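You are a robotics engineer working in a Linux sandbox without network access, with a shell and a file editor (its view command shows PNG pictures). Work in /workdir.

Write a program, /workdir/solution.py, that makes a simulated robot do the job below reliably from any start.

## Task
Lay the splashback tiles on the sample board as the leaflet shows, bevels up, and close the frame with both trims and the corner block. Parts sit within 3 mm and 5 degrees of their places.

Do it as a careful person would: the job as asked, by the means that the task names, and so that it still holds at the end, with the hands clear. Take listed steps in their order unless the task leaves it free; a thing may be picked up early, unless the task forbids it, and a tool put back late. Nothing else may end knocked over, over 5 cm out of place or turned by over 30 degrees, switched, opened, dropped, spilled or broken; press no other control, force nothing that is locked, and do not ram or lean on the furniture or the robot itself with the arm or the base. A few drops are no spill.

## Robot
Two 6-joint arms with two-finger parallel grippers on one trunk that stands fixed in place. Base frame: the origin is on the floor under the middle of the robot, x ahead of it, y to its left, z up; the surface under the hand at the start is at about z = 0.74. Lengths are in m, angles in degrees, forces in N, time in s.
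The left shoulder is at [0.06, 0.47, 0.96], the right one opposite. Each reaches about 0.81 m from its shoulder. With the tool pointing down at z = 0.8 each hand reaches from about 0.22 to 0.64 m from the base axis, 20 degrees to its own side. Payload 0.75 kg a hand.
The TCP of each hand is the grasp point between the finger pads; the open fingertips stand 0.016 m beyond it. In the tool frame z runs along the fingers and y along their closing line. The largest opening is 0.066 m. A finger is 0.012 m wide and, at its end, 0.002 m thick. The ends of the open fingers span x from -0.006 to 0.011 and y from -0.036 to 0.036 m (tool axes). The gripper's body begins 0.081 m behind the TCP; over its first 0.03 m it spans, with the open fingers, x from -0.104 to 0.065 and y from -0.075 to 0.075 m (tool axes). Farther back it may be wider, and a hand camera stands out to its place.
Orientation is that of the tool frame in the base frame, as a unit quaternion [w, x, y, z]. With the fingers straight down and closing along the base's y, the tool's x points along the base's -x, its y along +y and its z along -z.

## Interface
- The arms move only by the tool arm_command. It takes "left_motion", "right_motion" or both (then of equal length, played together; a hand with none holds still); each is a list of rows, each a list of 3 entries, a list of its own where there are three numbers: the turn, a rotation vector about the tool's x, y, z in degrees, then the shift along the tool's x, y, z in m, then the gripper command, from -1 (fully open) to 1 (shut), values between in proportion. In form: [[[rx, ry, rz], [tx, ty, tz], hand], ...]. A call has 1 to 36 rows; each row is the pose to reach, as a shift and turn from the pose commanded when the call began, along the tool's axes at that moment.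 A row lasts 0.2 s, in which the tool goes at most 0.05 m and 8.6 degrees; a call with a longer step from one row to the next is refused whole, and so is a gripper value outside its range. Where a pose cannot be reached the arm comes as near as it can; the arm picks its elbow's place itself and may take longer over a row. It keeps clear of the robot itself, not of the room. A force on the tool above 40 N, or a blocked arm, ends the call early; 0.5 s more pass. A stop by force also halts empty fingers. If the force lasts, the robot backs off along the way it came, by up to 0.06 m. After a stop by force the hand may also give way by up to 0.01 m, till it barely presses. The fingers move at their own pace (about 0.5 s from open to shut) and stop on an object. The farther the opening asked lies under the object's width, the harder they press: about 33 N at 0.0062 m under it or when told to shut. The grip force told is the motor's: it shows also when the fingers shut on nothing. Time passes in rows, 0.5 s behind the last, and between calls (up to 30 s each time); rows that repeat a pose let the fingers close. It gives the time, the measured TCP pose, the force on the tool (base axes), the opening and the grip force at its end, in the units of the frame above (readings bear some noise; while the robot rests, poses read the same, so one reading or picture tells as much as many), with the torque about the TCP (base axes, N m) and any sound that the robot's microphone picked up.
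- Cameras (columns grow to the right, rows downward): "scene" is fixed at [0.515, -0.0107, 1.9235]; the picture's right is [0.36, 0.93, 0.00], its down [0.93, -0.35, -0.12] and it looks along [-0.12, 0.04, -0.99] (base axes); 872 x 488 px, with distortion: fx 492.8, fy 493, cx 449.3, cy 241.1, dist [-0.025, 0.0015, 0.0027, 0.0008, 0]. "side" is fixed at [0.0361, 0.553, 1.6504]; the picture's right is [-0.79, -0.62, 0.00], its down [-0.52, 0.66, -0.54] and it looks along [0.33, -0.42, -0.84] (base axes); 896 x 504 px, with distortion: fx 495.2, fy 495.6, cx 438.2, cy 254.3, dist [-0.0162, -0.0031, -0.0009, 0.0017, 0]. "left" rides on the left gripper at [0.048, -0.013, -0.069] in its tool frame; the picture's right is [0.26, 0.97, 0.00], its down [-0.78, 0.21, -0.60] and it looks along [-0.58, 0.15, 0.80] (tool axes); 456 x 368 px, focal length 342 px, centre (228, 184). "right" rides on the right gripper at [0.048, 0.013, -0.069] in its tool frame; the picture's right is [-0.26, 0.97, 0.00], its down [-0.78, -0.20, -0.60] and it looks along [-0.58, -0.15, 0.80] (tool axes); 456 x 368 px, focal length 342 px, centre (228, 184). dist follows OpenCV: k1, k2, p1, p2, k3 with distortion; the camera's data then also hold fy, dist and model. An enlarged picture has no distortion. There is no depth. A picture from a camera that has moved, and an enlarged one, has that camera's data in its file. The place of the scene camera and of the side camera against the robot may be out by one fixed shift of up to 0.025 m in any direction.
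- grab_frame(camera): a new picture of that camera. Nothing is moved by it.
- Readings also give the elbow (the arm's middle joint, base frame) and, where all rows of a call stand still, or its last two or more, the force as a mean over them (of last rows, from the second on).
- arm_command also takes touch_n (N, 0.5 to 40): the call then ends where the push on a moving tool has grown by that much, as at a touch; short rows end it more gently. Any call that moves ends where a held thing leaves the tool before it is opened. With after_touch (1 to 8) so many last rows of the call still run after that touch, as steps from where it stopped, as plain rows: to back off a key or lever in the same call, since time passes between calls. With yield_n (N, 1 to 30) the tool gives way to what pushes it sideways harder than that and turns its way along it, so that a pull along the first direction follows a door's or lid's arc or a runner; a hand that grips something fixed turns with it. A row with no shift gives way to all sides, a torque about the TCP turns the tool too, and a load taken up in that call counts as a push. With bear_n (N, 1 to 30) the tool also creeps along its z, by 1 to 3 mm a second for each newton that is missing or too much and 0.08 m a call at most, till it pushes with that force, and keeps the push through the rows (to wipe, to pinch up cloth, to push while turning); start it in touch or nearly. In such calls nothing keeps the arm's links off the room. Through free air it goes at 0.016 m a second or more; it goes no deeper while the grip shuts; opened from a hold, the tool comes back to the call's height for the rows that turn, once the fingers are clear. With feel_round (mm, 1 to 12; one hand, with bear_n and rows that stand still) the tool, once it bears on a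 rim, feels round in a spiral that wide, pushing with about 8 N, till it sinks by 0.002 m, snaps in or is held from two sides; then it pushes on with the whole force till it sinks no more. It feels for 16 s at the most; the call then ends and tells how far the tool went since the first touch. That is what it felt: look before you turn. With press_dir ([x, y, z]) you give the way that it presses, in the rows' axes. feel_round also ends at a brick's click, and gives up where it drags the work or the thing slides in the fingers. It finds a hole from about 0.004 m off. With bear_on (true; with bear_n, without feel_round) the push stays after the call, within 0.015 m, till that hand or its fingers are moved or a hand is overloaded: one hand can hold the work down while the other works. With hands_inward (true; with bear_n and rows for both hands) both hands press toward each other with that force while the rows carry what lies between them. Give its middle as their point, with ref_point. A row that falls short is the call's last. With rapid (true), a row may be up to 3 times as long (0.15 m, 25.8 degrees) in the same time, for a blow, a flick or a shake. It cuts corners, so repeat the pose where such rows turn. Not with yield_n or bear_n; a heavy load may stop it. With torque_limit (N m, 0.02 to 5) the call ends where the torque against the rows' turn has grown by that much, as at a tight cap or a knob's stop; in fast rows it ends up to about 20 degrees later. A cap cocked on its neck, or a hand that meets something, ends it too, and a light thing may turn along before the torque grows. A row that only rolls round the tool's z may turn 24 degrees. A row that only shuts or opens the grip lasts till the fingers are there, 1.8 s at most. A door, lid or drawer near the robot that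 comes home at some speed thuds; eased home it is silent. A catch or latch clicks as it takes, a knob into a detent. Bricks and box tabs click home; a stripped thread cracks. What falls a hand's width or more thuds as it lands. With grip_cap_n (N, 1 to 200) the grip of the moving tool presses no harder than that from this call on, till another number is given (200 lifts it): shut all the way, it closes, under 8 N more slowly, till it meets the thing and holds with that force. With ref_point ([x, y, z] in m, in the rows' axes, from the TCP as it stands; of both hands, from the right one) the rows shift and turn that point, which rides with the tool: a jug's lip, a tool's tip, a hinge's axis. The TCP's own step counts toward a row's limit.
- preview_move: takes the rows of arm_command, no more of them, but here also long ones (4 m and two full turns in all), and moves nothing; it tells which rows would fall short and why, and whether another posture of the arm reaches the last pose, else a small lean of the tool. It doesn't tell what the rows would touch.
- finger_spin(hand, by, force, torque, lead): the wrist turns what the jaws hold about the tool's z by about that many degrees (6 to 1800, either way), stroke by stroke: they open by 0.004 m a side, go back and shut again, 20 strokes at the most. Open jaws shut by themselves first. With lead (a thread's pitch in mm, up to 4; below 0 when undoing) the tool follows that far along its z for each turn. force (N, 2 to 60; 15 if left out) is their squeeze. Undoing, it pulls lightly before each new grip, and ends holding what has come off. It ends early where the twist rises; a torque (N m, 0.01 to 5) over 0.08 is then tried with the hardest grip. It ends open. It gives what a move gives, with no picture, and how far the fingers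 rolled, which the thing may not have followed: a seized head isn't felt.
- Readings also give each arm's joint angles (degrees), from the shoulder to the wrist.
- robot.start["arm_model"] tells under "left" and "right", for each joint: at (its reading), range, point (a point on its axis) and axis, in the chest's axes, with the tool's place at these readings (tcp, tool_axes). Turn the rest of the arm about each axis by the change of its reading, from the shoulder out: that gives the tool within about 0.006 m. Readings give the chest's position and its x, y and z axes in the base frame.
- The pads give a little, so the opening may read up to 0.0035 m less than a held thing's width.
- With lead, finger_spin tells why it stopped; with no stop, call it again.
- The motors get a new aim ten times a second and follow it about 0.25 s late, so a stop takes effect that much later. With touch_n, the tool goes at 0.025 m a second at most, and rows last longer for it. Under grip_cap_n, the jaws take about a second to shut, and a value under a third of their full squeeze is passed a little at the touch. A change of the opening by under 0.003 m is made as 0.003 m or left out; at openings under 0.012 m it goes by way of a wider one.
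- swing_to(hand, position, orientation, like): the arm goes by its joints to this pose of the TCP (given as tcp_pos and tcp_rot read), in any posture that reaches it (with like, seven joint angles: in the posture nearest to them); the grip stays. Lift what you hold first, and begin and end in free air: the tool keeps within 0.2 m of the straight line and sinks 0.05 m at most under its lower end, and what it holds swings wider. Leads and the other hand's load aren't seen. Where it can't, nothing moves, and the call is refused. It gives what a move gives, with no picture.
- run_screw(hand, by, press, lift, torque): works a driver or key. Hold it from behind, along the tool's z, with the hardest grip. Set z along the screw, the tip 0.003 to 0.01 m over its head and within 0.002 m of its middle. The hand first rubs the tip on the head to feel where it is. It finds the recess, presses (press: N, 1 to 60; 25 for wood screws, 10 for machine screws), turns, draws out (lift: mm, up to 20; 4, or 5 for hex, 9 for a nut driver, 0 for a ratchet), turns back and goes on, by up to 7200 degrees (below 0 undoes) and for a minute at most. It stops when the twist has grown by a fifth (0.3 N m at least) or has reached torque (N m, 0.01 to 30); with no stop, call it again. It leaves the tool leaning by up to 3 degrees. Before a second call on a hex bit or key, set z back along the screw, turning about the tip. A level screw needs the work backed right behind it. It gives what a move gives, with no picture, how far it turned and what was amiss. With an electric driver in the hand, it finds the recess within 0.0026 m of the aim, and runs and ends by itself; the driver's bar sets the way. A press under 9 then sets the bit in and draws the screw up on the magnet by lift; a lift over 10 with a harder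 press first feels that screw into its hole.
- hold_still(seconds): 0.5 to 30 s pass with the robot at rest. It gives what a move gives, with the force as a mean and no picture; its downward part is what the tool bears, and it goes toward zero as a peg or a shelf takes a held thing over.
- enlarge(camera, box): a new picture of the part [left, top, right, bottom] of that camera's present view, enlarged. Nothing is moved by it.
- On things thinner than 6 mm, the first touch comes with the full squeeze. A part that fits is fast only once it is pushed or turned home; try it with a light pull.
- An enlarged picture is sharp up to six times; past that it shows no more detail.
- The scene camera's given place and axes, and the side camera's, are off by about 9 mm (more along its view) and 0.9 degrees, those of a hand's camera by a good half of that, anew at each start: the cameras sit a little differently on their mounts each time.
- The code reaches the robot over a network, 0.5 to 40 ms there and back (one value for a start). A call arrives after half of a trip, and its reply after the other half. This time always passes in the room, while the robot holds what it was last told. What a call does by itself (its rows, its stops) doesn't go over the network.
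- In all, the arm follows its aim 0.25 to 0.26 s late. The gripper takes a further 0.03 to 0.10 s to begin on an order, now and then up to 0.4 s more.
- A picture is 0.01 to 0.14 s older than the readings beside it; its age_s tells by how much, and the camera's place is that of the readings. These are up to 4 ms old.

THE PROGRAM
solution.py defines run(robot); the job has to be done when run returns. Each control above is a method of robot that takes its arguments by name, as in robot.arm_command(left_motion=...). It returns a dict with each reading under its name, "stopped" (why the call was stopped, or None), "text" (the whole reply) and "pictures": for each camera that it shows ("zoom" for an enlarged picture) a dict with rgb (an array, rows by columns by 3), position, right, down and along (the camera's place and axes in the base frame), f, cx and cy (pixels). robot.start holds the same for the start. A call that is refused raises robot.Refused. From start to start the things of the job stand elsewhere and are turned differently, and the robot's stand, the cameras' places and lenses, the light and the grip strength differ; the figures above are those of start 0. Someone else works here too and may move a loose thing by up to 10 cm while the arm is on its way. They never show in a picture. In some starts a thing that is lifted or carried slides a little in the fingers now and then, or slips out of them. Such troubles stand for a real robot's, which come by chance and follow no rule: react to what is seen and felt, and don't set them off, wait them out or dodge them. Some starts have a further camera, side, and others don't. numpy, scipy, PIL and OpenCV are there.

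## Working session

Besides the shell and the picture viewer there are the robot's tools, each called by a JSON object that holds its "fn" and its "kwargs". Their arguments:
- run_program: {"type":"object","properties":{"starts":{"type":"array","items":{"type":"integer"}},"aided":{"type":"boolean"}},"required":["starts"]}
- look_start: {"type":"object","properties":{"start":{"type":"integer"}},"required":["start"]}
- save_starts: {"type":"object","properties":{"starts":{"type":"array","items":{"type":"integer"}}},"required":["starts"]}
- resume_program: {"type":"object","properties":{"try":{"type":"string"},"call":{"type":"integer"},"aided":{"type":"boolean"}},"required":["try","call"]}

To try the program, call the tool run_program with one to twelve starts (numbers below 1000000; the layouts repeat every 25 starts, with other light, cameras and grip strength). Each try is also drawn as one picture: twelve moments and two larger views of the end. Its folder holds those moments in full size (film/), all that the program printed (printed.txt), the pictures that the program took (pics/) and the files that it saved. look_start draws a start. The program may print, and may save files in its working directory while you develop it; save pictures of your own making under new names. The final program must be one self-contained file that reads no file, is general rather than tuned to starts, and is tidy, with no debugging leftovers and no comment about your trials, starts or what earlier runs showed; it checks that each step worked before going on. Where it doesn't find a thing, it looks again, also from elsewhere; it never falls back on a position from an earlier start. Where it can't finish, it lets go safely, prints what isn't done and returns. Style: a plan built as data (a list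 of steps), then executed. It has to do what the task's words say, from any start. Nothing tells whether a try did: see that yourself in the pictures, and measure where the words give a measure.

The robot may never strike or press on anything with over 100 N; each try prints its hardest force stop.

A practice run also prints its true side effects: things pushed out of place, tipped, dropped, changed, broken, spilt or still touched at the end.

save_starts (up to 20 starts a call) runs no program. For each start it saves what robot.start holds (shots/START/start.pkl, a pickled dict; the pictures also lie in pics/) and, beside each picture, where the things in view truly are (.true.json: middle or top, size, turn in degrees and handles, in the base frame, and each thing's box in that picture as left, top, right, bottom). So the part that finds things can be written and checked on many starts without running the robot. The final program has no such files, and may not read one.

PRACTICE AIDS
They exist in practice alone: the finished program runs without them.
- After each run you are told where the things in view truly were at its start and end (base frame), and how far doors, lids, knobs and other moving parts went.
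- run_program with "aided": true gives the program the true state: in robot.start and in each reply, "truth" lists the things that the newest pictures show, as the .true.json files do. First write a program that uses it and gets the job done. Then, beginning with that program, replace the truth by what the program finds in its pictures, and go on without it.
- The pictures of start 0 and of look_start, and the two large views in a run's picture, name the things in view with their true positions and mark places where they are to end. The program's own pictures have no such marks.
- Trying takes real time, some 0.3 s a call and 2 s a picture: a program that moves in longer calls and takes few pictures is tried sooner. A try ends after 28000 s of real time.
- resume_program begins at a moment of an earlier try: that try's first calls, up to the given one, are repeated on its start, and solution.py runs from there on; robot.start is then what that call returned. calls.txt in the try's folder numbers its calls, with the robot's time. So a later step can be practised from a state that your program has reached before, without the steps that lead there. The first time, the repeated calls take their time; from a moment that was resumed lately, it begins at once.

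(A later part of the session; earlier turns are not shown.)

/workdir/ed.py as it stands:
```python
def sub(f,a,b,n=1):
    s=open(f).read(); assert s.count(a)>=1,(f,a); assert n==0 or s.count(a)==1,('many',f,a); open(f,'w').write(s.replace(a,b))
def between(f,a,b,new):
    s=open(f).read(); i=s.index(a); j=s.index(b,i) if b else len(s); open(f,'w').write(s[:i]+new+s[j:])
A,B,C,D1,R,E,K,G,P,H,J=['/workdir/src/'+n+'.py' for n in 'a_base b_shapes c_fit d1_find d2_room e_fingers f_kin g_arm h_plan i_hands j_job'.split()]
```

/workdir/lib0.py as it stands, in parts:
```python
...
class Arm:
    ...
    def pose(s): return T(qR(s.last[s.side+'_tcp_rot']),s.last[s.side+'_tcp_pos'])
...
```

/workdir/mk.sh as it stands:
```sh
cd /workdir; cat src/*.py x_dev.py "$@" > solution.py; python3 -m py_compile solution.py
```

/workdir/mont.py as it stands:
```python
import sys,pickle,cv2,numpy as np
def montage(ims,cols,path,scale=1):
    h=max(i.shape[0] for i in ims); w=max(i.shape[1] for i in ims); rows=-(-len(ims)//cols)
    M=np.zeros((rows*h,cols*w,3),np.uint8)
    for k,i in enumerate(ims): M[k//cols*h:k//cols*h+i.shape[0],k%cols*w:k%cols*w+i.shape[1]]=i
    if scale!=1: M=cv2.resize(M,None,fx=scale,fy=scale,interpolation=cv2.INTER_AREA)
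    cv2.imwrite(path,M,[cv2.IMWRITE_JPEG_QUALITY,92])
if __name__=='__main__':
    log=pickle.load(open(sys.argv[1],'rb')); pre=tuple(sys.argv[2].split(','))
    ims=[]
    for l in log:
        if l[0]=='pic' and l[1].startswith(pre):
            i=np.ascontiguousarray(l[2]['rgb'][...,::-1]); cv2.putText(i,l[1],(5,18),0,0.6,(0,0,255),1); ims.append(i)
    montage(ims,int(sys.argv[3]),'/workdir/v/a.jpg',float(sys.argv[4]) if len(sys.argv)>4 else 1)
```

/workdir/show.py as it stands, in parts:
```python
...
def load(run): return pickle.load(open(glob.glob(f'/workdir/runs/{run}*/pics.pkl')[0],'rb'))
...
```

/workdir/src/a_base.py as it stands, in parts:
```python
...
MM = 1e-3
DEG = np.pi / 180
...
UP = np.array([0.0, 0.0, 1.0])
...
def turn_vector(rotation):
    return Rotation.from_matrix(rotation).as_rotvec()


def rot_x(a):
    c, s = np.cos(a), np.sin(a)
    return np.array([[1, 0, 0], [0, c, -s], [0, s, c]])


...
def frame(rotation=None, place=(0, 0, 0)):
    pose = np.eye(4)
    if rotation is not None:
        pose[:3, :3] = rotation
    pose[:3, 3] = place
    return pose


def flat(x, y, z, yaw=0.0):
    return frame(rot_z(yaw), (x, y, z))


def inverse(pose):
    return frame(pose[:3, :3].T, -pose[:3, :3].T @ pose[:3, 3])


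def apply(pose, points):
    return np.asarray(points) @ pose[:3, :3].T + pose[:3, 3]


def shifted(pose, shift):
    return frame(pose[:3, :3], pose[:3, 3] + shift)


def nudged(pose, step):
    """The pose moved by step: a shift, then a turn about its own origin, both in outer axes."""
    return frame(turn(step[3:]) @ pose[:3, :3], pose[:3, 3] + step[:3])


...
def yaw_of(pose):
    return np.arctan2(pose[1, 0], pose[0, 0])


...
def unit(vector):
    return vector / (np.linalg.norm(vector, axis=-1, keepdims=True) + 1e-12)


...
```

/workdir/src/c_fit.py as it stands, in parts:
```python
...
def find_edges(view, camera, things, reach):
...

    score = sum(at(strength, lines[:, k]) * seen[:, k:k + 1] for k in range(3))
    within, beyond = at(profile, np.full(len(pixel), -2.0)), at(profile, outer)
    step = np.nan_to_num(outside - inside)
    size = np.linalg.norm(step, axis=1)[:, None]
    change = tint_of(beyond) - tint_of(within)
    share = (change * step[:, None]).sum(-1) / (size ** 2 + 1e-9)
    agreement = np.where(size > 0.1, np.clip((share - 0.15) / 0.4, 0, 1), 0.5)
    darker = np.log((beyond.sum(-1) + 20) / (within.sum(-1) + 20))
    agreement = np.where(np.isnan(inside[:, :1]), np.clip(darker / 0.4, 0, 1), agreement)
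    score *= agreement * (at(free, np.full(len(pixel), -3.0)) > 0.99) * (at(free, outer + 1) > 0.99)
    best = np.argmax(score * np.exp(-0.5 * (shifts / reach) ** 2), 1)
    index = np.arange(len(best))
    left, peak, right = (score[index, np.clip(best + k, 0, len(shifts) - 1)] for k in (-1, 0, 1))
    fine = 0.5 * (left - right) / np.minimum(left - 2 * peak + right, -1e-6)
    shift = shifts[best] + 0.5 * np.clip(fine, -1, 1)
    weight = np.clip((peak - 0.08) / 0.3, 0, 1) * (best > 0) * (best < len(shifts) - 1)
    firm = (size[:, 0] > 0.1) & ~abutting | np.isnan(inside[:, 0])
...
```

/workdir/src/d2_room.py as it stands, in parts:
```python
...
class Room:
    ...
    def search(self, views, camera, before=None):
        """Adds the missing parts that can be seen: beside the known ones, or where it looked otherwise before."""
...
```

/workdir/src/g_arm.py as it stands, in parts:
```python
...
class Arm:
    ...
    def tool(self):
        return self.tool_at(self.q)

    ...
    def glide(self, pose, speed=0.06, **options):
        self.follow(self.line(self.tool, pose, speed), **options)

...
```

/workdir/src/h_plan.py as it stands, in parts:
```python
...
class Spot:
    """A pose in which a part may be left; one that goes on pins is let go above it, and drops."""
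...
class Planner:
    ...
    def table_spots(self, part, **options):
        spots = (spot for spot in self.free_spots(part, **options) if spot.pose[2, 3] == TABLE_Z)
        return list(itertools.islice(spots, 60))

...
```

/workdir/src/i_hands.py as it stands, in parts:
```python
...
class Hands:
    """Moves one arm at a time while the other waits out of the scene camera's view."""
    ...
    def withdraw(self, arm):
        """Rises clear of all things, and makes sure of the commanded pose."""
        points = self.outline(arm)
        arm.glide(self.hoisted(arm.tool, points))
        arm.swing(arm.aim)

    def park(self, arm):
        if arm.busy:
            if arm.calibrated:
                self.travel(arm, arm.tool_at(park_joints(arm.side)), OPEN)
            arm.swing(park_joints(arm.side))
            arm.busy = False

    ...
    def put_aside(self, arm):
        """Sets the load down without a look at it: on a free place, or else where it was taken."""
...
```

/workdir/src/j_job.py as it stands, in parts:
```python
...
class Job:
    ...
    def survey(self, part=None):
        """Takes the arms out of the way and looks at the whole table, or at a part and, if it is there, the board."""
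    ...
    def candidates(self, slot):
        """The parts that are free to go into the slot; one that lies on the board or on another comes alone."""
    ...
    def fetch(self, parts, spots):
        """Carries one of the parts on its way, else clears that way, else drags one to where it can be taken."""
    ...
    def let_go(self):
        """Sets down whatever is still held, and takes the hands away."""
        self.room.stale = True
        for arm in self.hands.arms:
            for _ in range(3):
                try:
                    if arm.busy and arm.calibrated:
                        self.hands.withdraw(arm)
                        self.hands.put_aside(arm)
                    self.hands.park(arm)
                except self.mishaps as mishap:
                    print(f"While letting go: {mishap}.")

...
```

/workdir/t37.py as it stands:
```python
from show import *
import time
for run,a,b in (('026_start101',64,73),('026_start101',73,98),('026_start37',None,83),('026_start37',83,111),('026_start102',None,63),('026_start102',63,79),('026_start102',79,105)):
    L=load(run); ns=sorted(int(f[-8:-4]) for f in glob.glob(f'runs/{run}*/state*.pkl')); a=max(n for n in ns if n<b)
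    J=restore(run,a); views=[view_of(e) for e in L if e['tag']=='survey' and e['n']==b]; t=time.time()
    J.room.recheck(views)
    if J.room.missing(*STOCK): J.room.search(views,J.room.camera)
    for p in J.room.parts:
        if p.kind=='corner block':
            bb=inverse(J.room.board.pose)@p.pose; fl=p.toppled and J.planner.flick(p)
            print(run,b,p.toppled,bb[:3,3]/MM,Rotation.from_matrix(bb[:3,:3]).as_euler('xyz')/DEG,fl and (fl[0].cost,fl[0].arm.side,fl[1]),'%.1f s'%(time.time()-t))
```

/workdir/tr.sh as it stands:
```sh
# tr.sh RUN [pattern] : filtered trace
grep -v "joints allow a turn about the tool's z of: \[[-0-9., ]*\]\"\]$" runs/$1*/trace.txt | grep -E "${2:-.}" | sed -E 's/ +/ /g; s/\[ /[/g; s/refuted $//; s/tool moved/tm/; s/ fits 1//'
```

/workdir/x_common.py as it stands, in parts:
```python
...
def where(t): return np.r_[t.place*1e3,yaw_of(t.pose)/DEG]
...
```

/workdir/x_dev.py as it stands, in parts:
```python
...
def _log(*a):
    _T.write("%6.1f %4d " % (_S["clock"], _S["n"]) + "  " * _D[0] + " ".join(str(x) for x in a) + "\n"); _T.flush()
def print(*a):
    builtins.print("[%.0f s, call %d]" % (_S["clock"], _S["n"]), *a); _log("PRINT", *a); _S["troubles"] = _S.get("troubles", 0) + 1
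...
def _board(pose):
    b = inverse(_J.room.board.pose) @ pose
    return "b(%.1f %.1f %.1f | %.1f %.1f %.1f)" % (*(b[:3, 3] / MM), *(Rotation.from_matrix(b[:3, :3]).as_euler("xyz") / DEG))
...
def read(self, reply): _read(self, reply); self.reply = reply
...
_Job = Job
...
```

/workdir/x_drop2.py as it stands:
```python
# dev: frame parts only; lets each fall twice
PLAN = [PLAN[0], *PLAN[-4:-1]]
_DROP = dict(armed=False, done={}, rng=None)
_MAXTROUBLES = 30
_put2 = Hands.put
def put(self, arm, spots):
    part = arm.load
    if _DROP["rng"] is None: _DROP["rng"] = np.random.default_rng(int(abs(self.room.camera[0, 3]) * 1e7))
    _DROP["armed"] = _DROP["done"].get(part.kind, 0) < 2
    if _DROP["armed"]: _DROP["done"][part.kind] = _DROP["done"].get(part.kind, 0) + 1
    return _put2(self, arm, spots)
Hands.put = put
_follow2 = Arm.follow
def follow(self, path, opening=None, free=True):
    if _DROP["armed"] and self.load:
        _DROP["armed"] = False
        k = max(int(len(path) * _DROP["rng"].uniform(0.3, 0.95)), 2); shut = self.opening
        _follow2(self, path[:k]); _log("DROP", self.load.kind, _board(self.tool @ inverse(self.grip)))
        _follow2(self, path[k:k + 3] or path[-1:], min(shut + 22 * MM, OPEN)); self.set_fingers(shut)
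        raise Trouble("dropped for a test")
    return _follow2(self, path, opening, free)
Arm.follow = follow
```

View /workdir/v/a.jpg

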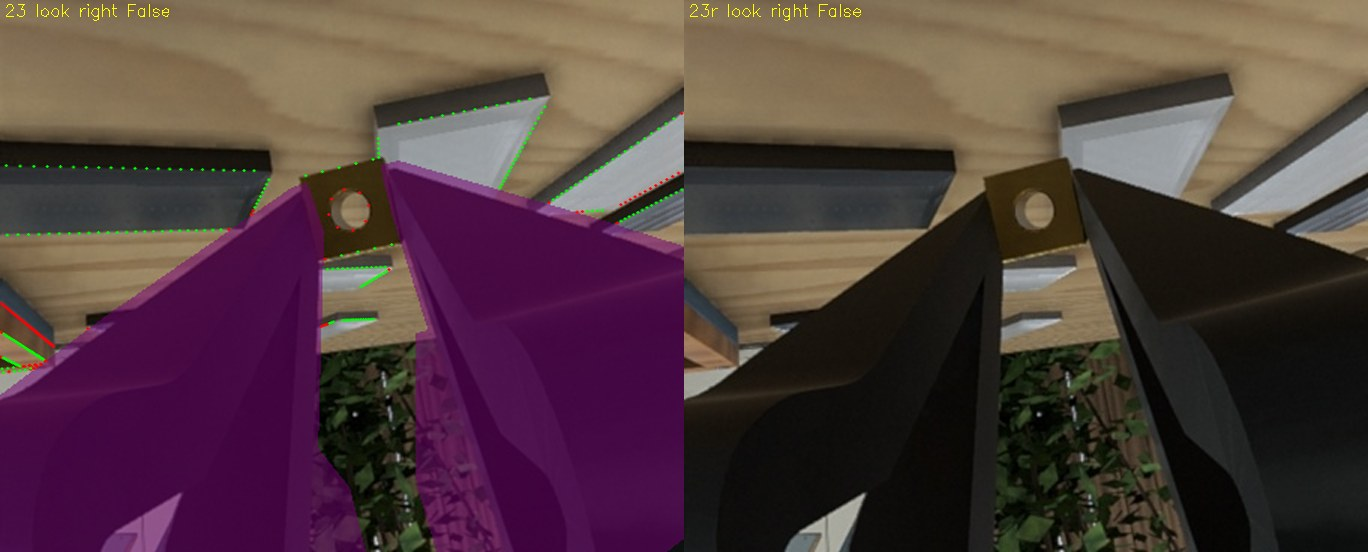

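```bash
cd /workdir && python3 - <<'EOF'
from ed import *
sub(C,'''    darker = np.log((beyond.sum(-1) + 20) / (within.sum(-1) + 20))
    agreement = np.where(np.isnan(inside[:, :1]), np.clip(darker / 0.4, 0, 1), agreement)''',
'''    contrast = np.abs(np.log((beyond.sum(-1) + 20) / (within.sum(-1) + 20)))
    agreement = np.where(np.isnan(inside[:, :1]), np.minimum(contrast / 0.4, 1), agreement)''')
sub(H,'''        if arm.busy:
            if arm.calibrated:
''','''        if arm.busy:
            if arm.calibrated:
                self.put_aside(arm)
''')
sub(J,'''                        self.hands.withdraw(arm)
                        self.hands.put_aside(arm)
''','''                        self.hands.withdraw(arm)
''')
EOF
python3 t37.py | cut -c1-100 | head -3
cat > x_drop3.py <<'EOF'
# dev: first topples each trim on purpose, so that it has to be righted
_pin0, _DONE, _TOP = _Job.pin, {"corner block"}, {"on": False}
def pin(self, step):
    slot, = step.slots
    if slot.kind not in _DONE:
        _DONE.add(slot.kind)
        part, = self.candidates(slot)
        tips = [frame(r, UP * 8 * MM) for r in (rot_x(48 * DEG), rot_x(-48 * DEG))]
        spots = [Spot(0, s.pose @ t) for s in self.planner.table_spots(part, near=part.place, margin=12 * MM) for t in tips]
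        _TOP["on"] = True
        try: self.fetch([part], spots)
        except Trouble as t: _log("EXP topple failed", t)
        _TOP["on"] = False
        self.survey()
    return _pin0(self, step)
_Job.pin = pin
_release0 = Hands.release
def release(self, arm):
    if not (_TOP["on"] and arm.load.pose[2, 2] < 0.8): return _release0(self, arm)
    part = arm.load
    arm.glide(shifted(arm.tool, UP * 36 * MM))
    arm.glide(nudged(arm.tool, np.r_[0, 0, 0, unit(turn_vector(arm.tool[:3, :3] @ (flat(0, 0, 0, yaw_of(part.pose)) @ arm.grip)[:3, :3].T)) * 17 * DEG]))
    part.toppled = False; _release0(self, arm); arm.glide(arm.tool @ flat(0, 0, -25 * MM), 0.1); _log("DROP", part.kind, _board(part.pose))
Hands.release = release
EOF
sed -i 's/_DROP\["done"\].get(part.kind, 0) < 2$/_DROP["done"].get(part.kind, 0) < 2 and "block" in part.kind and not part.toppled/' x_drop2.py; bash mk.sh x_drop2.py x_drop3.py
```

```text
Traceback (most recent call last):
  File "/workdir/t37.py", line 10, in <module>
    bb=inverse(J.room.board.pose)@p.pose; fl=p.toppled and J.planner.flick(p)
                                                           ^^^^^^^^^^^^^^^
AttributeError: 'Planner' object has no attribute 'flick'
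```

{"fn": "run_program", "kwargs": {"starts": [103,104,107]}}

```text
start 103: the program ran to its end; ended at 408 s after 295 calls; force stops 0; side effects: none; picture: runs/029_start103/film.png
truly, at the start (base frame, m): black tile middle [0.384, 0.435, 0.745], turned 125.0 degrees; black tile middle [0.73, 0.39, 0.745], turned -86.0 degrees; black tile middle [0.406, -0.299, 0.745], turned -143.0 degrees; grey half tile middle [0.396, -0.506, 0.745], turned -25.0 degrees; grey tile middle [0.396, 0.285, 0.745], turned -84.0 degrees; grey tile middle [0.497, 0.199, 0.745], turned -60.0 degrees; grey half tile middle [0.596, -0.344, 0.745], turned 11.0 degrees; black tile middle [0.68, 0.244, 0.745], turned -38.0 degrees; green tile middle [0.5, -0.547, 0.745], turned 25.0 degrees; black tile middle [0.617, 0.401, 0.745], turned 115.0 degrees; grey half tile middle [0.481, -0.405, 0.745], turned 97.0 degrees; grey tile middle [0.501, 0.339, 0.745], turned -100.0 degrees; grey tile middle [0.497, 0.438, 0.745], turned 2.0 degrees; grey half tile middle [0.58, -0.436, 0.745], turned 50.0 degrees; short oak trim middle [0.719, -0.406, 0.747], turned 50.0 degrees; long oak trim middle [0.387, -0.058, 0.747], turned -85.0 degrees
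truly, at the end (base frame, m): black tile middle [0.384, 0.435, 0.745], turned 125.0 degrees; black tile middle [0.73, 0.39, 0.745], turned -86.0 degrees; black tile middle [0.406, -0.299, 0.745], turned -143.0 degrees; grey half tile middle [0.396, -0.506, 0.745], turned -25.0 degrees; grey tile middle [0.396, 0.285, 0.745], turned -84.0 degrees; grey tile middle [0.497, 0.199, 0.745], turned -60.0 degrees; grey half tile middle [0.596, -0.344, 0.745], turned 11.0 degrees; black tile middle [0.68, 0.244, 0.745], turned -38.0 degrees; green tile middle [0.5, -0.547, 0.745], turned 25.0 degrees; black tile middle [0.617, 0.401, 0.745], turned 115.0 degrees; grey half tile middle [0.481, -0.405, 0.745], turned 97.0 degrees; grey tile middle [0.501, 0.339, 0.745], turned -100.0 degrees; grey tile middle [0.497, 0.438, 0.745], turned 2.0 degrees; grey half tile middle [0.58, -0.436, 0.745], turned 50.0 degrees; short oak trim middle [0.565, -0.207, 0.759], turned 0.0 degrees; long oak trim middle [0.457, -0.05, 0.759], turned -90.0 degrees
[107 s, call 57] Trouble: dropped for a test.
[134 s, call 82] Trouble: dropped for a test.
[156 s, call 105] Trouble: the right arm was stopped: stopped in row 5 (right hand): the held thing left the tool; the commanded pose is now the measured one.
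[408 s, call 295] Not done: the black tile in row 1, place 1; the black tile in row 1, place 2; the black tile in row 1, place 3; the half tile in row 2, place 1; the grey tile in row 2, place 2; the grey tile in row 2, place 3; the half tile in row 2, place 4; the black tile in row 3, place 1; the green tile in row 3, place 2; the black tile in row 3, place 3; the half tile in row 4, place 1; the grey tile in row 4, place 2; the grey tile in row 4, place 3; the half tile in row 4, place 4.
cpu 71 s

start 104: the program ran to its end; ended at 418 s after 307 calls; force stops 0; side effects: none; picture: runs/029_start104/film.png
truly, at the start (base frame, m): black tile middle [0.612, 0.344, 0.745], turned -67.0 degrees; black tile middle [0.414, 0.066, 0.745], turned 88.0 degrees; black tile middle [0.469, -0.488, 0.745], turned 94.0 degrees; grey half tile middle [0.392, -0.394, 0.745], turned 26.0 degrees; grey tile middle [0.401, 0.184, 0.745], turned 23.0 degrees; grey tile middle [0.727, 0.237, 0.745], turned 160.0 degrees; grey half tile middle [0.681, -0.333, 0.745], turned -116.0 degrees; black tile middle [0.612, 0.091, 0.745], turned -80.0 degrees; green tile middle [0.441, -0.586, 0.745], turned -5.0 degrees; black tile middle [0.424, 0.349, 0.745], turned -174.0 degrees; grey half tile middle [0.595, -0.544, 0.745], turned -133.0 degrees; grey tile middle [0.386, 0.273, 0.745], turned -175.0 degrees; grey tile middle [0.53, 0.161, 0.745], turned -96.0 degrees; grey half tile middle [0.759, -0.549, 0.745], turned 14.0 degrees; short oak trim middle [0.622, -0.416, 0.747], turned -13.0 degrees; long oak trim middle [0.355, -0.112, 0.747], turned -93.0 degrees
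truly, at the end (base frame, m): black tile middle [0.612, 0.344, 0.745], turned -67.0 degrees; black tile middle [0.414, 0.066, 0.745], turned 88.0 degrees; black tile middle [0.469, -0.488, 0.745], turned 94.0 degrees; grey half tile middle [0.392, -0.394, 0.745], turned 26.0 degrees; grey tile middle [0.401, 0.184, 0.745], turned 23.0 degrees; grey tile middle [0.727, 0.237, 0.745], turned 160.0 degrees; grey half tile middle [0.681, -0.333, 0.745], turned -116.0 degrees; black tile middle [0.612, 0.091, 0.745], turned -80.0 degrees; green tile middle [0.441, -0.586, 0.745], turned -5.0 degrees; black tile middle [0.424, 0.349, 0.745], turned -174.0 degrees; grey half tile middle [0.595, -0.544, 0.745], turned -133.0 degrees; grey tile middle [0.386, 0.273, 0.745], turned -175.0 degrees; grey tile middle [0.53, 0.161, 0.745], turned -96.0 degrees; grey half tile middle [0.759, -0.549, 0.745], turned 14.0 degrees; short oak trim middle [0.515, -0.307, 0.759], turned 0.0 degrees; long oak trim middle [0.407, -0.15, 0.759], turned -90.0 degrees
[100 s, call 56] Trouble: dropped for a test.
[126 s, call 81] Trouble: dropped for a test.
[248 s, call 176] Trouble: the long trim has gone from under the hand.
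[346 s, call 248] Trouble: the right arm does not get where it is sent.
[418 s, call 307] Not done: the black tile in row 1, place 1; the black tile in row 1, place 2; the black tile in row 1, place 3; the half tile in row 2, place 1; the grey tile in row 2, place 2; the grey tile in row 2, place 3; the half tile in row 2, place 4; the black tile in row 3, place 1; the green tile in row 3, place 2; the black tile in row 3, place 3; the half tile in row 4, place 1; the grey tile in row 4, place 2; the grey tile in row 4, place 3; the half tile in row 4, place 4.
cpu 71 s

start 107: the program ran to its end; ended at 411 s after 262 calls; force stops 0; side effects: none; picture: runs/029_start107/film.png
truly, at the start (base frame, m): black tile middle [0.407, 0.447, 0.745], turned -76.0 degrees; black tile middle [0.771, 0.378, 0.745], turned 162.0 degrees; black tile middle [0.496, -0.404, 0.745], turned -148.0 degrees; grey half tile middle [0.447, -0.212, 0.745], turned -71.0 degrees; grey tile middle [0.41, 0.306, 0.745], turned -95.0 degrees; grey tile middle [0.558, 0.434, 0.745], turned -85.0 degrees; grey half tile middle [0.729, -0.365, 0.745], turned -97.0 degrees; black tile middle [0.656, 0.335, 0.745], turned -88.0 degrees; green tile middle [0.383, -0.37, 0.745], turned 98.0 degrees; black tile middle [0.666, 0.481, 0.745], turned 104.0 degrees; grey half tile middle [0.402, -0.114, 0.745], turned -178.0 degrees; grey tile middle [0.49, 0.45, 0.745], turned -90.0 degrees; grey tile middle [0.56, 0.297, 0.745], turned -63.0 degrees; grey half tile middle [0.404, 0.005, 0.745], turned -176.0 degrees; short oak trim middle [0.608, -0.235, 0.747], turned 161.0 degrees; long oak trim middle [0.345, 0.052, 0.747], turned 91.0 degrees
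truly, at the end (base frame, m): black tile middle [0.407, 0.447, 0.745], turned -76.0 degrees; black tile middle [0.771, 0.378, 0.745], turned 162.0 degrees; black tile middle [0.496, -0.404, 0.745], turned -148.0 degrees; grey half tile middle [0.447, -0.212, 0.745], turned -71.0 degrees; grey tile middle [0.41, 0.306, 0.745], turned -95.0 degrees; grey tile middle [0.558, 0.434, 0.745], turned -85.0 degrees; grey half tile middle [0.729, -0.365, 0.745], turned -97.0 degrees; black tile middle [0.656, 0.335, 0.745], turned -88.0 degrees; green tile middle [0.383, -0.37, 0.745], turned 98.0 degrees; black tile middle [0.666, 0.481, 0.745], turned 104.0 degrees; grey half tile middle [0.402, -0.114, 0.745], turned -178.0 degrees; grey tile middle [0.49, 0.45, 0.745], turned -90.0 degrees; grey tile middle [0.56, 0.297, 0.745], turned -63.0 degrees; grey half tile middle [0.394, -0.047, 0.745], turned -175.0 degrees; short oak trim middle [0.565, -0.107, 0.759], turned -180.0 degrees; long oak trim middle [0.458, 0.051, 0.759], turned 90.0 degrees
[103 s, call 54] Trouble: dropped for a test.
[160 s, call 92] Trouble: dropped for a test.
[411 s, call 262] Not done: the black tile in row 1, place 1; the black tile in row 1, place 2; the black tile in row 1, place 3; the half tile in row 2, place 1; the grey tile in row 2, place 2; the grey tile in row 2, place 3; the half tile in row 2, place 4; the black tile in row 3, place 1; the green tile in row 3, place 2; the black tile in row 3, place 3; the half tile in row 4, place 1; the grey tile in row 4, place 2; the grey tile in row 4, place 3; the half tile in row 4, place 4.
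cpu 77 s
```

```bash
cd /workdir && sed -i 's/fl=p.toppled and J.planner.flick(p)/fl=None/' t37.py; python3 sm.py 029 | cut -c1-520; grep -h "EXP" runs/029*/trace.txt | cut -c1-120;  bash tr.sh 029_start104 | grep -B12 "does not get where" | head -13 | cut -c1-220; bash tr.sh 029_start104 | grep -B4 -A8 "trouble in take" | cut -c1-220
```

```text
== runs/029_start103/trace.txt
   0 prepare :
  86 pin corner block on corner p: Cr0 DROP(-165.9 -436.7 39.6 ) ![Trouble: dropped for a test.] Cr0 DROP(-171.3 -404.5 38.9 ) ![Trouble: dropped for a test.] Cr0 ![Trouble: the right arm was stopped: stopped in row 5 (right hand): the] Cr0 tT 14:-0.4,-0.3 Br(0.7)
 212 pin long trim on near pins: Cr0 DROP(-313.2 -50.0 -0.0 ) Cr12 tT 15:-0.2,-0.2 Br(0.4) Br(-0.8)
 307 pin short trim on right pins: Cr12 DROP(-300.6 -261.6 -0.0 ) 15:-0.2,-0.7 Cr0 tT 16:-0.5,-0.3 Br(0.5) Br(0.1) ![Not done: the black tile in row 1, place 1; the black tile in row 1, p]
== runs/029_start104/trace.txt
   0 prepare :
  83 pin corner block on corner p: Cr0 DROP(-292.7 -288.2 32.1 ) ![Trouble: dropped for a test.] Cr0 DROP(-227.9 -299.6 38.9 ) ![Trouble: dropped for a test.] Cr12 tT 14:-0.1,0.3 Br(0.5)
 175 pin long trim on near pins: Cr0 DROP(-271.0 -210.1 -0.0 ) <long-TOPPLED:b(-258 -210 -0 | 0 -0 90)> <long-TOPPLED:b(-258 -210 -0 | 0 -0 90)> Cr0 Cr0 ![Trouble: the long trim has gone from under the hand.] Cr0 tT 14:0.1,-0.1 15:-0.2,-0.6 Br(0.3) Br(0.4)
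 307 pin short trim on right pins: Cr0 DROP(-279.0 31.0 0.0 ) ![Trouble: the right arm does not get where it is sent.] Cr0 tT 16:-0.2,-0.1 Br(0.7) Br(-0.0) ![Not done: the black tile in row 1, place 1; the black tile in row 1, p]
== runs/029_start107/trace.txt
   0 prepare :
  83 pin corner block on corner p: Cr0 DROP(-220.0 -323.4 39.0 ) ![Trouble: dropped for a test.] <corner-TOPPLED:b(-209 -361 -0 | 0 -0 -9)> Cr30 Cr0 DROP(-299.1 -401.5 39.2 ) ![Trouble: dropped for a test.] Cr0 tT 14:0.4,0.3 Br(0.7)
 211 pin long trim on near pins: Cr12 DROP(-316.5 -106.5 -0.0 ) Cl12 tT 15:-0.0,0.0 Bl(0.1) Bl(-0.8)
 297 pin short trim on right pins: Cr12 DROP(-140.3 -494.2 -0.0 ) 14:0.3,0.2 Cr12 tT 14:0.1,0.2 16:0.1,-0.1 Br(1.0) Br(-0.3) ![Not done: the black tile in row 1, place 1; the black tile in row 1, p]
 345.0  247   EXP topple failed the right arm does not get where it is sent
 331.6 239 glide: miss [-1. 0. -2.] rot [-0.3 0.1 0.3] F [-0.4 0.2 2.7]
 332.3 240 settle x1 [-0.6 0.1 -1.5 0.1] -> [-0.2 -0.2 -0.2 -0.2]
 333.6 241 follow: b(-274.0 30.9 5.8 | -48.1 0.2 89.9) F [-2.3 -7.9 2.7]
 333.6 241 glide: miss [0.2 0.8 -0.2] rot [-0.1 0.1 0.2] F [-2.3 -7.9 2.7]
 333.6 241 set_down: True
 335.1 242 follow: b(-274.0 31.0 41.1 | -48.0 0.3 89.8) F [2.5 10. -6.3]
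 335.1 242 glide: miss [0. 0.1 -0.7] rot [-0.1 0. -0.1] F [2.5 10. -6.3]
 336.7 243 follow: b(-269.7 32.3 46.6 | -62.2 0.0 90.0) F [-1.9 -7.6 2.3]
 336.7 243 glide: miss [0.7 1.3 0.3] rot [0.3 2.9 0.2] F [-1.9 -7.6 2.3]
 338.0 244 set_fingers: asked 23.0 width 23.0 force 0.0
 339.1 245 glide: miss [-1.4 0.7 1. ] rot [0.4 2.8 -0.3] F [1.1 8.3 -5.6]
 339.1 245 DROP short trim b(-279.0 31.0 0.0 | 0.0 -0.0 89.9)
 345.0 247 !! trouble in park the right arm does not get where it is sent
 241.8 172 survey: pics to #71; 17 parts, missing []; laid: 14:0.1,0.3/-0.6
 241.8 172 CARRY right long trim [338.6 -146.7 740. ] cost 0.1 tilt 0 off 0 spots 4
 247.1 174 look#72 True share 0.97 of 315 tm [-0.3 -0.2 0.3] [-0.1 0. 0. ] long trim [130. 11.] [130. 11.] vs guess [0.3 -0.3 -0. -0. 0. 0. ] b(-260.9 -146.7 -0.0 | 0.0 -0.0 89.3) slot[-53.9 2.2 -11.6] max 55.7 
 247.1 174 TAKE 
 248.5 176 !! trouble in take the long trim has gone from under the hand
 248.5 176 !! trouble in carry the long trim has gone from under the hand
 248.5 176 PRINT Trouble: the long trim has gone from under the hand.
 248.5 176 LET_GO 
 249.5 177 glide: miss [0.3 0.7 -0. ] rot [0. -0.1 -0. ] F [0.6 2.6 -0.3]
 254.7 192 survey: pics to #84; 17 parts, missing []; laid: 14:0.1,0.2/-0.3
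 254.7 192 CARRY right long trim [312.1 -70.3 740. ] cost 0.1 tilt 0 off 0 spots 4
 266.6 194 look#85 True share 0.96 of 288 tm [0.2 -0.2 0.1] [0.1 0. 0. ] long trim [129. 11.] [129. 11.] vs guess [0.4 -0.4 -0. -0. 0. 0. ] b(-287.0 -70.3 -0.0 | 0.0 -0.0 89.3) slot[-80. 78.6 -11.6] max 81.8 
 266.6 194 TAKE 
```

```bash
cd /workdir && python3 - <<'EOF'
from devlib import *
for f in sorted(glob.glob('runs/029_start107/state*.pkl')):
    th=pickle.load(open(f,'rb'))[3]; print(f[-8:-4],[ (t[1][:2,3]*1e3).round() for t in th if t[0]=='half tile' and t[1][0,3]<0.43 and t[1][1,3]>-0.08])
EOF
bash tr.sh 029_start107 "CARRY|refuted \[|DROP" | cut -c1-260
```

```text
0011 [array([402.,   3.])]
0067 [array([402.,   3.])]
0083 [array([402.,   3.])]
0105 [array([402.,   3.])]
0124 [array([402.,   4.])]
0149 [array([392., -48.])]
0158 [array([392., -48.])]
0179 [array([392., -48.])]
0213 [array([392., -48.])]
0222 [array([392., -48.])]
0244 [array([392., -48.])]
 83.2 43 CARRY right corner block [352.4 -223.5 740. ] cost 0.6 tilt 0 off 0 spots 4
 100.7 52 DROP corner block b(-220.0 -323.4 39.0 | -0.0 0.4 87.9)
 110.2 67 CARRY right corner block [454.2 -163.3 740. ] cost 0.6 tilt 30 off 0 spots 120
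 147.9 83 CARRY right corner block [359.7 -208.7 740. ] cost 0.1 tilt 0 off 0 spots 4
 157.9 90 DROP corner block b(-299.1 -401.5 39.2 | 0.3 -0.1 -0.4)
 166.4 105 CARRY right corner block [365.4 -203.1 740. ] cost 0.1 tilt 0 off 0 spots 4
 210.9 131 CARRY right long trim [342.7 50.8 740. ] cost 0.2 tilt 12 off 0 spots 36
 219.4 133 look#48 True share 0.87 of 506 tm [0.5 -0.6 0.1] [-0.1 0. 0. ] long trim [129. 11.] [131. 11.] vs guess [0.7 0.2 -0. -0. 0. 0. ] b(-318.7 -146.5 -0.0 | -0.0 -0.0 91.4) slot[-111.7 2.4 -11.6] max 115.3 refuted ['half tile']
 237.2 145 DROP long trim b(-316.5 -106.5 -0.0 | -0.0 -0.0 89.5)
 244.0 158 CARRY left long trim [355.6 90.7 740. ] cost 0.2 tilt 12 off 0 spots 4
 297.1 193 CARRY right short trim [608. -233.8 740. ] cost 0.7 tilt 12 off 0 spots 116
 336.9 209 DROP short trim b(-140.3 -494.2 -0.0 | 0.0 -0.0 -0.2)
 344.4 222 CARRY right short trim [523.6 -305.4 740. ] cost 0.4 tilt 12 off 0 spots 4
```

```bash
cd /workdir && cat > t44.py <<'EOF'
# parts that changed place between two surveys without having been the object of a carry, push or drag
from devlib import *
import re,sys
for d in sorted(sum((glob.glob('runs/%s*'%a) for a in sys.argv[1:]),[])):
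    if not os.path.exists(d+'/trace.txt'): continue
    T=open(d+'/trace.txt').read().split('\n'); prev=None; out=[]
    ev=[(int(l.split()[1]),l) for l in T if re.search('TAKE|take:|PUSH|BEAR_ON|CARRY|PRINT',l)]
    for f in sorted(glob.glob(d+'/state*.pkl')):
        n=int(f[-8:-4]); th=pickle.load(open(f,'rb'))[3]; B=inverse(th[0][1])
        if prev:
            gone=[t for t in prev[1][1:] if not any(u[0]==t[0] and np.linalg.norm(u[1][:2,3]-t[1][:2,3])<0.02 for u in th[1:])]
            new=[t for t in th[1:] if not any(u[0]==t[0] and np.linalg.norm(u[1][:2,3]-t[1][:2,3])<0.02 for u in prev[1][1:])]
            acts=[l for k,l in ev if prev[0]<=k<n and re.search('take:|PUSH|BEAR_ON',l)]
            if len(gone)>len(acts): out.append((n,[(t[0],tuple(int(v) for v in apply(B,t[1][:3,3])/MM)) for t in gone],[tuple(int(v) for v in apply(B,t[1][:3,3])/MM) for t in new],len(acts)))
        prev=(n,th)
    print(d[5:],out)
EOF
python3 t44.py 015 021 022 023 024 027 028 029 | cut -c1-420
```

```text
015_start0 []
021_start12 [(95, [('black tile', (-161, 112, 0))], [(-186, 76, 0)], 0)]
022_start3 [(280, [('black tile', (-183, -123, 11))], [(-123, -160, 11)], 0), (659, [('grey tile', (-160, -120, 11)), ('grey tile', (-74, -97, 11))], [(-91, -194, 11)], 1), (746, [('grey tile', (-73, -198, 11)), ('grey tile', (-74, -95, 11))], [], 0)]
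023_start31 []
023_start37 []
023_start45 []
024_start101 []
024_start102 [(100, [('black tile', (-168, 137, 0))], [(-197, 89, 0)], 0)]
024_start109 []
024_start110 []
024_start116 []
024_start37 []
027_start103 []
027_start104 []
027_start107 []
027_start108 []
028_start103 []
028_start104 []
028_start107 [(60, [('corner block', (-312, -421, 0))], [(-279, -480, 0)], 0)]
029_start103 []
029_start104 [(192, [('long trim', (-261, -146, 0))], [(-287, -69, 0)], 0)]
029_start107 []
```

```bash
cd /workdir && ls && cat mk.sh simall.sh && wc -l src/*.py
```

```text
__pycache__
dev_board0.py
devlib.py
e1.py
e2.py
e3.py
e4.py
ed.py
lib0.py
mk.sh
mont.py
mont2.py
pics
runs
shots
show.py
simall.sh
sm.py
solution.py
src
start0
t1.py
t10.py
t11.py
t12.py
t13.py
t14.py
t15.py
t16.py
t17.py
t18.py
t19.py
t2.py
t20.py
t21.py
t22.py
t23.py
t24.py
t25.py
t26.py
t27.py
t28.py
t29.py
t3.py
t30.py
t31.py
t32.py
t33.py
t34.py
t35.py
t36.py
t37.py
t38.py
t39.py
t4.py
t40.py
t41.py
t42.py
t43.py
t44.py
t5.py
t6.py
t7.py
t8.py
t9.py
thr.py
tr.sh
v
x1.py
x2.py
x3.py
x4.py
x_common.py
x_dev.py
x_drop.py
x_drop2.py
x_drop3.py
x_exp.py
x_pins.py
cd /workdir; cat src/*.py x_dev.py "$@" > solution.py; python3 -m py_compile solution.py
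(timeout 1500 python3 t23.py $1 0 1 2 3 4 5 6 7 8 9 10 11 12 > v/sim_a.txt 2>&1 &) ; timeout 1500 python3 t23.py $1 13 14 15 16 17 18 19 20 21 22 23 24 > v/sim_b.txt 2>&1; while pgrep -f t23.py >/dev/null; do sleep 2; done
   105 src/a_base.py
   161 src/b_shapes.py
   239 src/c_fit.py
    78 src/d1_find.py
   306 src/d2_room.py
    73 src/e_fingers.py
    50 src/f_kin.py
   177 src/g_arm.py
   364 src/h_plan.py
   335 src/i_hands.py
   250 src/j_job.py
  2138 total
```

```bash
cd /workdir && cat src/j_job.py
```

```text
# ---------------------------------------------------------------- the plan

PITCH = 49.5 * MM
# Tiles are aimed a little toward the fixed trims, which leaves the loose trims room.
SNUG = np.array([1.2, 0.7]) * MM
# (cost, height) at which to let go on the pins: low, unless the fingers would meet the tiles.
PIN_DROPS = [(0, 3.5 * MM), (1.3, 5 * MM), (2.6, 6.5 * MM), (4, 8 * MM)]


@dataclass(frozen=True)
class Slot:
    """A part's place in the board's frame."""
    kind: str
    x: float
    y: float
    yaw: float
    where: str

    def __str__(self):
        return f"the {self.kind} {self.where}"


@dataclass(frozen=True)
class Step:
    action: str
    slots: tuple = ()
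    aside: float = 0.0


def tile_row(number, *kinds):
    """The slots of a row, from left to right; rows count from the far trim."""
    slots, left = [], 3 * PITCH - SPAN / 2
    for kind in kinds:
        length = PITCH if kind == "half tile" else 2 * PITCH
        slots.append(Slot(kind, (2.5 - number) * PITCH - DEPTH / 2, left - length / 2, 90 * DEG,
                          f"in row {number}, place {len(slots) + 1}"))
        left -= length
    return tuple(slots)


ROWS = (tile_row(1, "black tile", "black tile", "black tile"),
        tile_row(2, "half tile", "grey tile", "grey tile", "half tile"),
        tile_row(3, "black tile", "green tile", "black tile"),
        tile_row(4, "half tile", "grey tile", "grey tile", "half tile"))
FRAME = (Slot("corner block", NEAR_LINE, RIGHT_LINE, 0.0, "on the corner pin"),
         Slot("long trim", NEAR_LINE, -SPAN / 2, 90 * DEG, "on the near pins"),
         Slot("short trim", -DEPTH / 2, RIGHT_LINE, 0.0, "on the right pins"))
SLOTS = sum(ROWS, ()) + FRAME

# The pins leave no room to bring the last row's right half tile in last: it goes in early and a
# little aside, and the check of the row pushes it home.
PLAN = [Step("prepare"),
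        *(step for row in ROWS[:3] for step in (*(Step("lay", (slot,)) for slot in row), Step("check", row))),
        Step("lay", ROWS[3][:1]),
        Step("lay", ROWS[3][3:], aside=-3.7 * MM),
        Step("lay", ROWS[3][1:2]),
        Step("lay", ROWS[3][2:3]),
        Step("check", sum(ROWS, ())),
        *(Step("pin", (slot,)) for slot in FRAME),
        Step("check", SLOTS)]


# ---------------------------------------------------------------- doing it

class Job:
    """Each action works from what the room is known to hold, so it can be begun again after trouble."""

    def __init__(self, robot):
        self.room = Room(robot)
        self.hands = Hands(robot, self.room)
        self.planner = self.hands.planner
        self.mishaps = (Trouble, robot.Refused)

    def place(self, slot, offset=(0, 0)):
        return self.room.board.pose @ flat(slot.x + offset[0], slot.y + offset[1], SLAB, slot.yaw)

    def misfit(self, part, pose):
        """How far each corner lies from where this pose would have it, in the board's axes."""
        pose = min((pose @ turned for turned in part.shape.turns), key=lambda p: -p[:3, 0] @ part.pose[:3, 0])
        return (apply(part.pose, part.shape.corners) - apply(pose, part.shape.corners)) @ self.room.board.pose[:3, :3]

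    def fills(self, part, slot, tolerance):
        misfit = self.misfit(part, self.place(slot))
        return part.kind == slot.kind and np.linalg.norm(misfit.mean(0)) < tolerance and np.abs(misfit).max() < 7 * MM

    def unfinished(self, slots):
        return [slot for slot in slots if not any(self.fills(part, slot, 3 * MM) for part in self.room.parts)]

    def survey(self, part=None):
        """Takes the arms out of the way and looks at the whole table, or at a part and, if it is there, the board."""
        for arm in self.hands.arms:
            self.hands.park(arm)
        if part is None:
            return self.room.survey()
        points = apply(part.pose, part.shape.corners)
        if self.room.support(part.place) > TABLE_Z:
            return self.room.survey(np.vstack([points, [self.place(slot)[:3, 3] for slot in SLOTS]]))
        return self.room.survey(np.vstack([points - 0.03, points + 0.03]))

    def settled(self, part, besides=None):
        return any(self.fills(part, slot, 6 * MM) for slot in SLOTS if slot != besides)

    def aside(self, part):
        return self.room.rests(part) and self.room.support(part.place) == TABLE_Z

    def candidates(self, slot):
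        """The parts that are free to go into the slot; one that lies on the board or on another comes alone."""
        def free():
            return [part for part in self.room.parts if part.kind == slot.kind and not self.settled(part, slot)]

        if self.room.stale or not free():
            self.survey()
            if self.room.missing(*STOCK):
                self.hands.scout()
        if not free():
            raise Trouble(f"no {slot.kind} is seen")
        parts = sorted(free(), key=lambda part: (self.aside(part), np.linalg.norm(part.place - self.place(slot)[:3, 3])))
        return parts if self.aside(parts[0]) else parts[:1]

    def clearing(self, wanted):
        """A carry that takes a stray part, other than the wanted ones, to a free place on the table."""
        for part in self.room.parts:
            if not (part in wanted or self.aside(part) or self.settled(part)):
                carry = self.planner.carry([part], self.planner.table_spots(part))
                if carry:
                    return carry
        return None

    def fetch(self, parts, spots):
        """Carries one of the parts on its way, else clears that way, else drags one to where it can be taken."""
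        carry = self.planner.carry(parts, spots) or self.clearing(parts)
        if carry:
            self.hands.carry(carry)
            return self.survey(carry.part)
        strokes = {part: self.planner.drag(part, spots) for part in parts}
        stroke = cheapest(filter(None, strokes.values()))
        if stroke is None:
            raise Trouble(f"no {parts[0].kind} can be reached")
        part = next(part for part in parts if strokes[part] is stroke)
        self.hands.inspect(stroke.arm, part, stroke.start[:3, :3])
        stroke = self.planner.drag(part, spots) or stroke
        self.hands.bear_on(stroke)
        part.pose = shifted(part.pose, stroke.shift)
        return self.survey(part)

    def prepare(self, step):
        self.survey()
        for arm in self.hands.arms[::-1]:
            self.hands.calibrate(arm)

    def lay(self, step):
        """Brings a tile near its slot and pushes it home; tells whether anything had to be moved."""
        slot, = step.slots
        goal, nudges = self.place(slot, SNUG + (0, step.aside)), 0
        for moves in range(20):
            tile, *_ = tiles = self.candidates(slot)
            misfit = self.misfit(tile, goal) / MM
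            off = np.abs(misfit.mean(0)[:2])
            near = np.abs(misfit).max() < 4.5 and self.room.rests(tile)
            if near and (nudges == 4 or (misfit[:, :2] > (-1.6, -1.1)).all() and misfit[:, 1].max() < 1.7):
                return moves > 0
            push = self.planner.push(tile, goal, 0.4 * MM * nudges) if off.min() < 15 and off.max() < 115 else None
            if push:
                self.hands.push(tile, *push)
                self.survey(tile)
                nudges += near
            elif near:
                return moves > 0
            else:
                self.fetch(tiles, self.planner.staging(tile, goal))
        raise Trouble(f"{slot} does not go home")

    def press(self, part, along, draw=0.0):
        """Bears on a part near this place along it, and draws it so far that way; tells how high it stays."""
        contacts = [(1 - share, share * along) for share in (0.85, 0.6, 0.3, 0)]
        stroke = self.planner.press(part, contacts, part.pose[:3, 0] * np.sign(along) * draw)
        if stroke is None:
            raise Trouble(f"the {part.kind} cannot be pressed")
        height = self.hands.bear_on(stroke)
        if height < -4 * MM:
            raise Trouble(f"the {part.kind} is not under the fingers")
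        return height

    def pin(self, step):
        """Sets a trim or the block on its pins and presses it down, which tells whether it is seated."""
        slot, = step.slots
        for _ in range(10):
            part, = self.candidates(slot)
            if part.toppled:
                self.fetch([part], self.planner.tipped_spots(part))
                continue
            if np.abs(self.misfit(part, self.place(slot))).max() > 2.5 * MM:
                self.fetch([part], [Spot(cost, self.place(slot), drop) for cost, drop in PIN_DROPS])
                continue
            holes = part.shape.holes
            heights = [self.press(part, hole) for hole in holes]
            if np.ptp(heights) > 3 * MM:
                # One end rests on its neighbour, and drops when it is drawn off that.
                self.press(part, holes[np.argmin(heights)], 4 * MM)
                heights = [self.press(part, hole) for hole in holes]
            if max(heights) < 2.2 * MM:
                return True
            part.pose = shifted(part.pose, UP * max(np.mean(heights), 3 * MM))
        raise Trouble(f"{slot} does not go down")

    def check(self, step):
        """Looks at the whole table from above, and puts right what is amiss in these slots."""
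        for _ in range(3):
            self.survey()
            amiss = [self.lay(Step("lay", (slot,))) for slot in step.slots if slot not in FRAME]
            amiss += [self.pin(Step("pin", (slot,))) for slot in self.unfinished(step.slots) if slot in FRAME]
            if not any(amiss):
                break

    def let_go(self):
        """Sets down whatever is still held, and takes the hands away."""
        self.room.stale = True
        for arm in self.hands.arms:
            for _ in range(3):
                try:
                    if arm.busy and arm.calibrated:
                        self.hands.withdraw(arm)
                    self.hands.park(arm)
                except self.mishaps as mishap:
                    print(f"While letting go: {mishap}.")

    def do(self, step):
        """Does a step, beginning it again from a new look after trouble; tells whether that worked."""
        for attempt in range(9):
            try:
                if attempt == 4:
                    self.prepare(step)
                getattr(self, step.action)(step)
                return True
            except self.mishaps as mishap:
                print(f"Trouble: {mishap}.")
                self.let_go()
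        return False


def run(robot):
    job = Job(robot)
    for step in PLAN:
        if not job.do(step) and step.action != "check":
            break
    job.let_go()
    left = job.unfinished(SLOTS) if job.room.board else SLOTS
    print("Not done: " + "; ".join(map(str, left)) + "." if left else "All tiles are laid and the frame is closed.")
```

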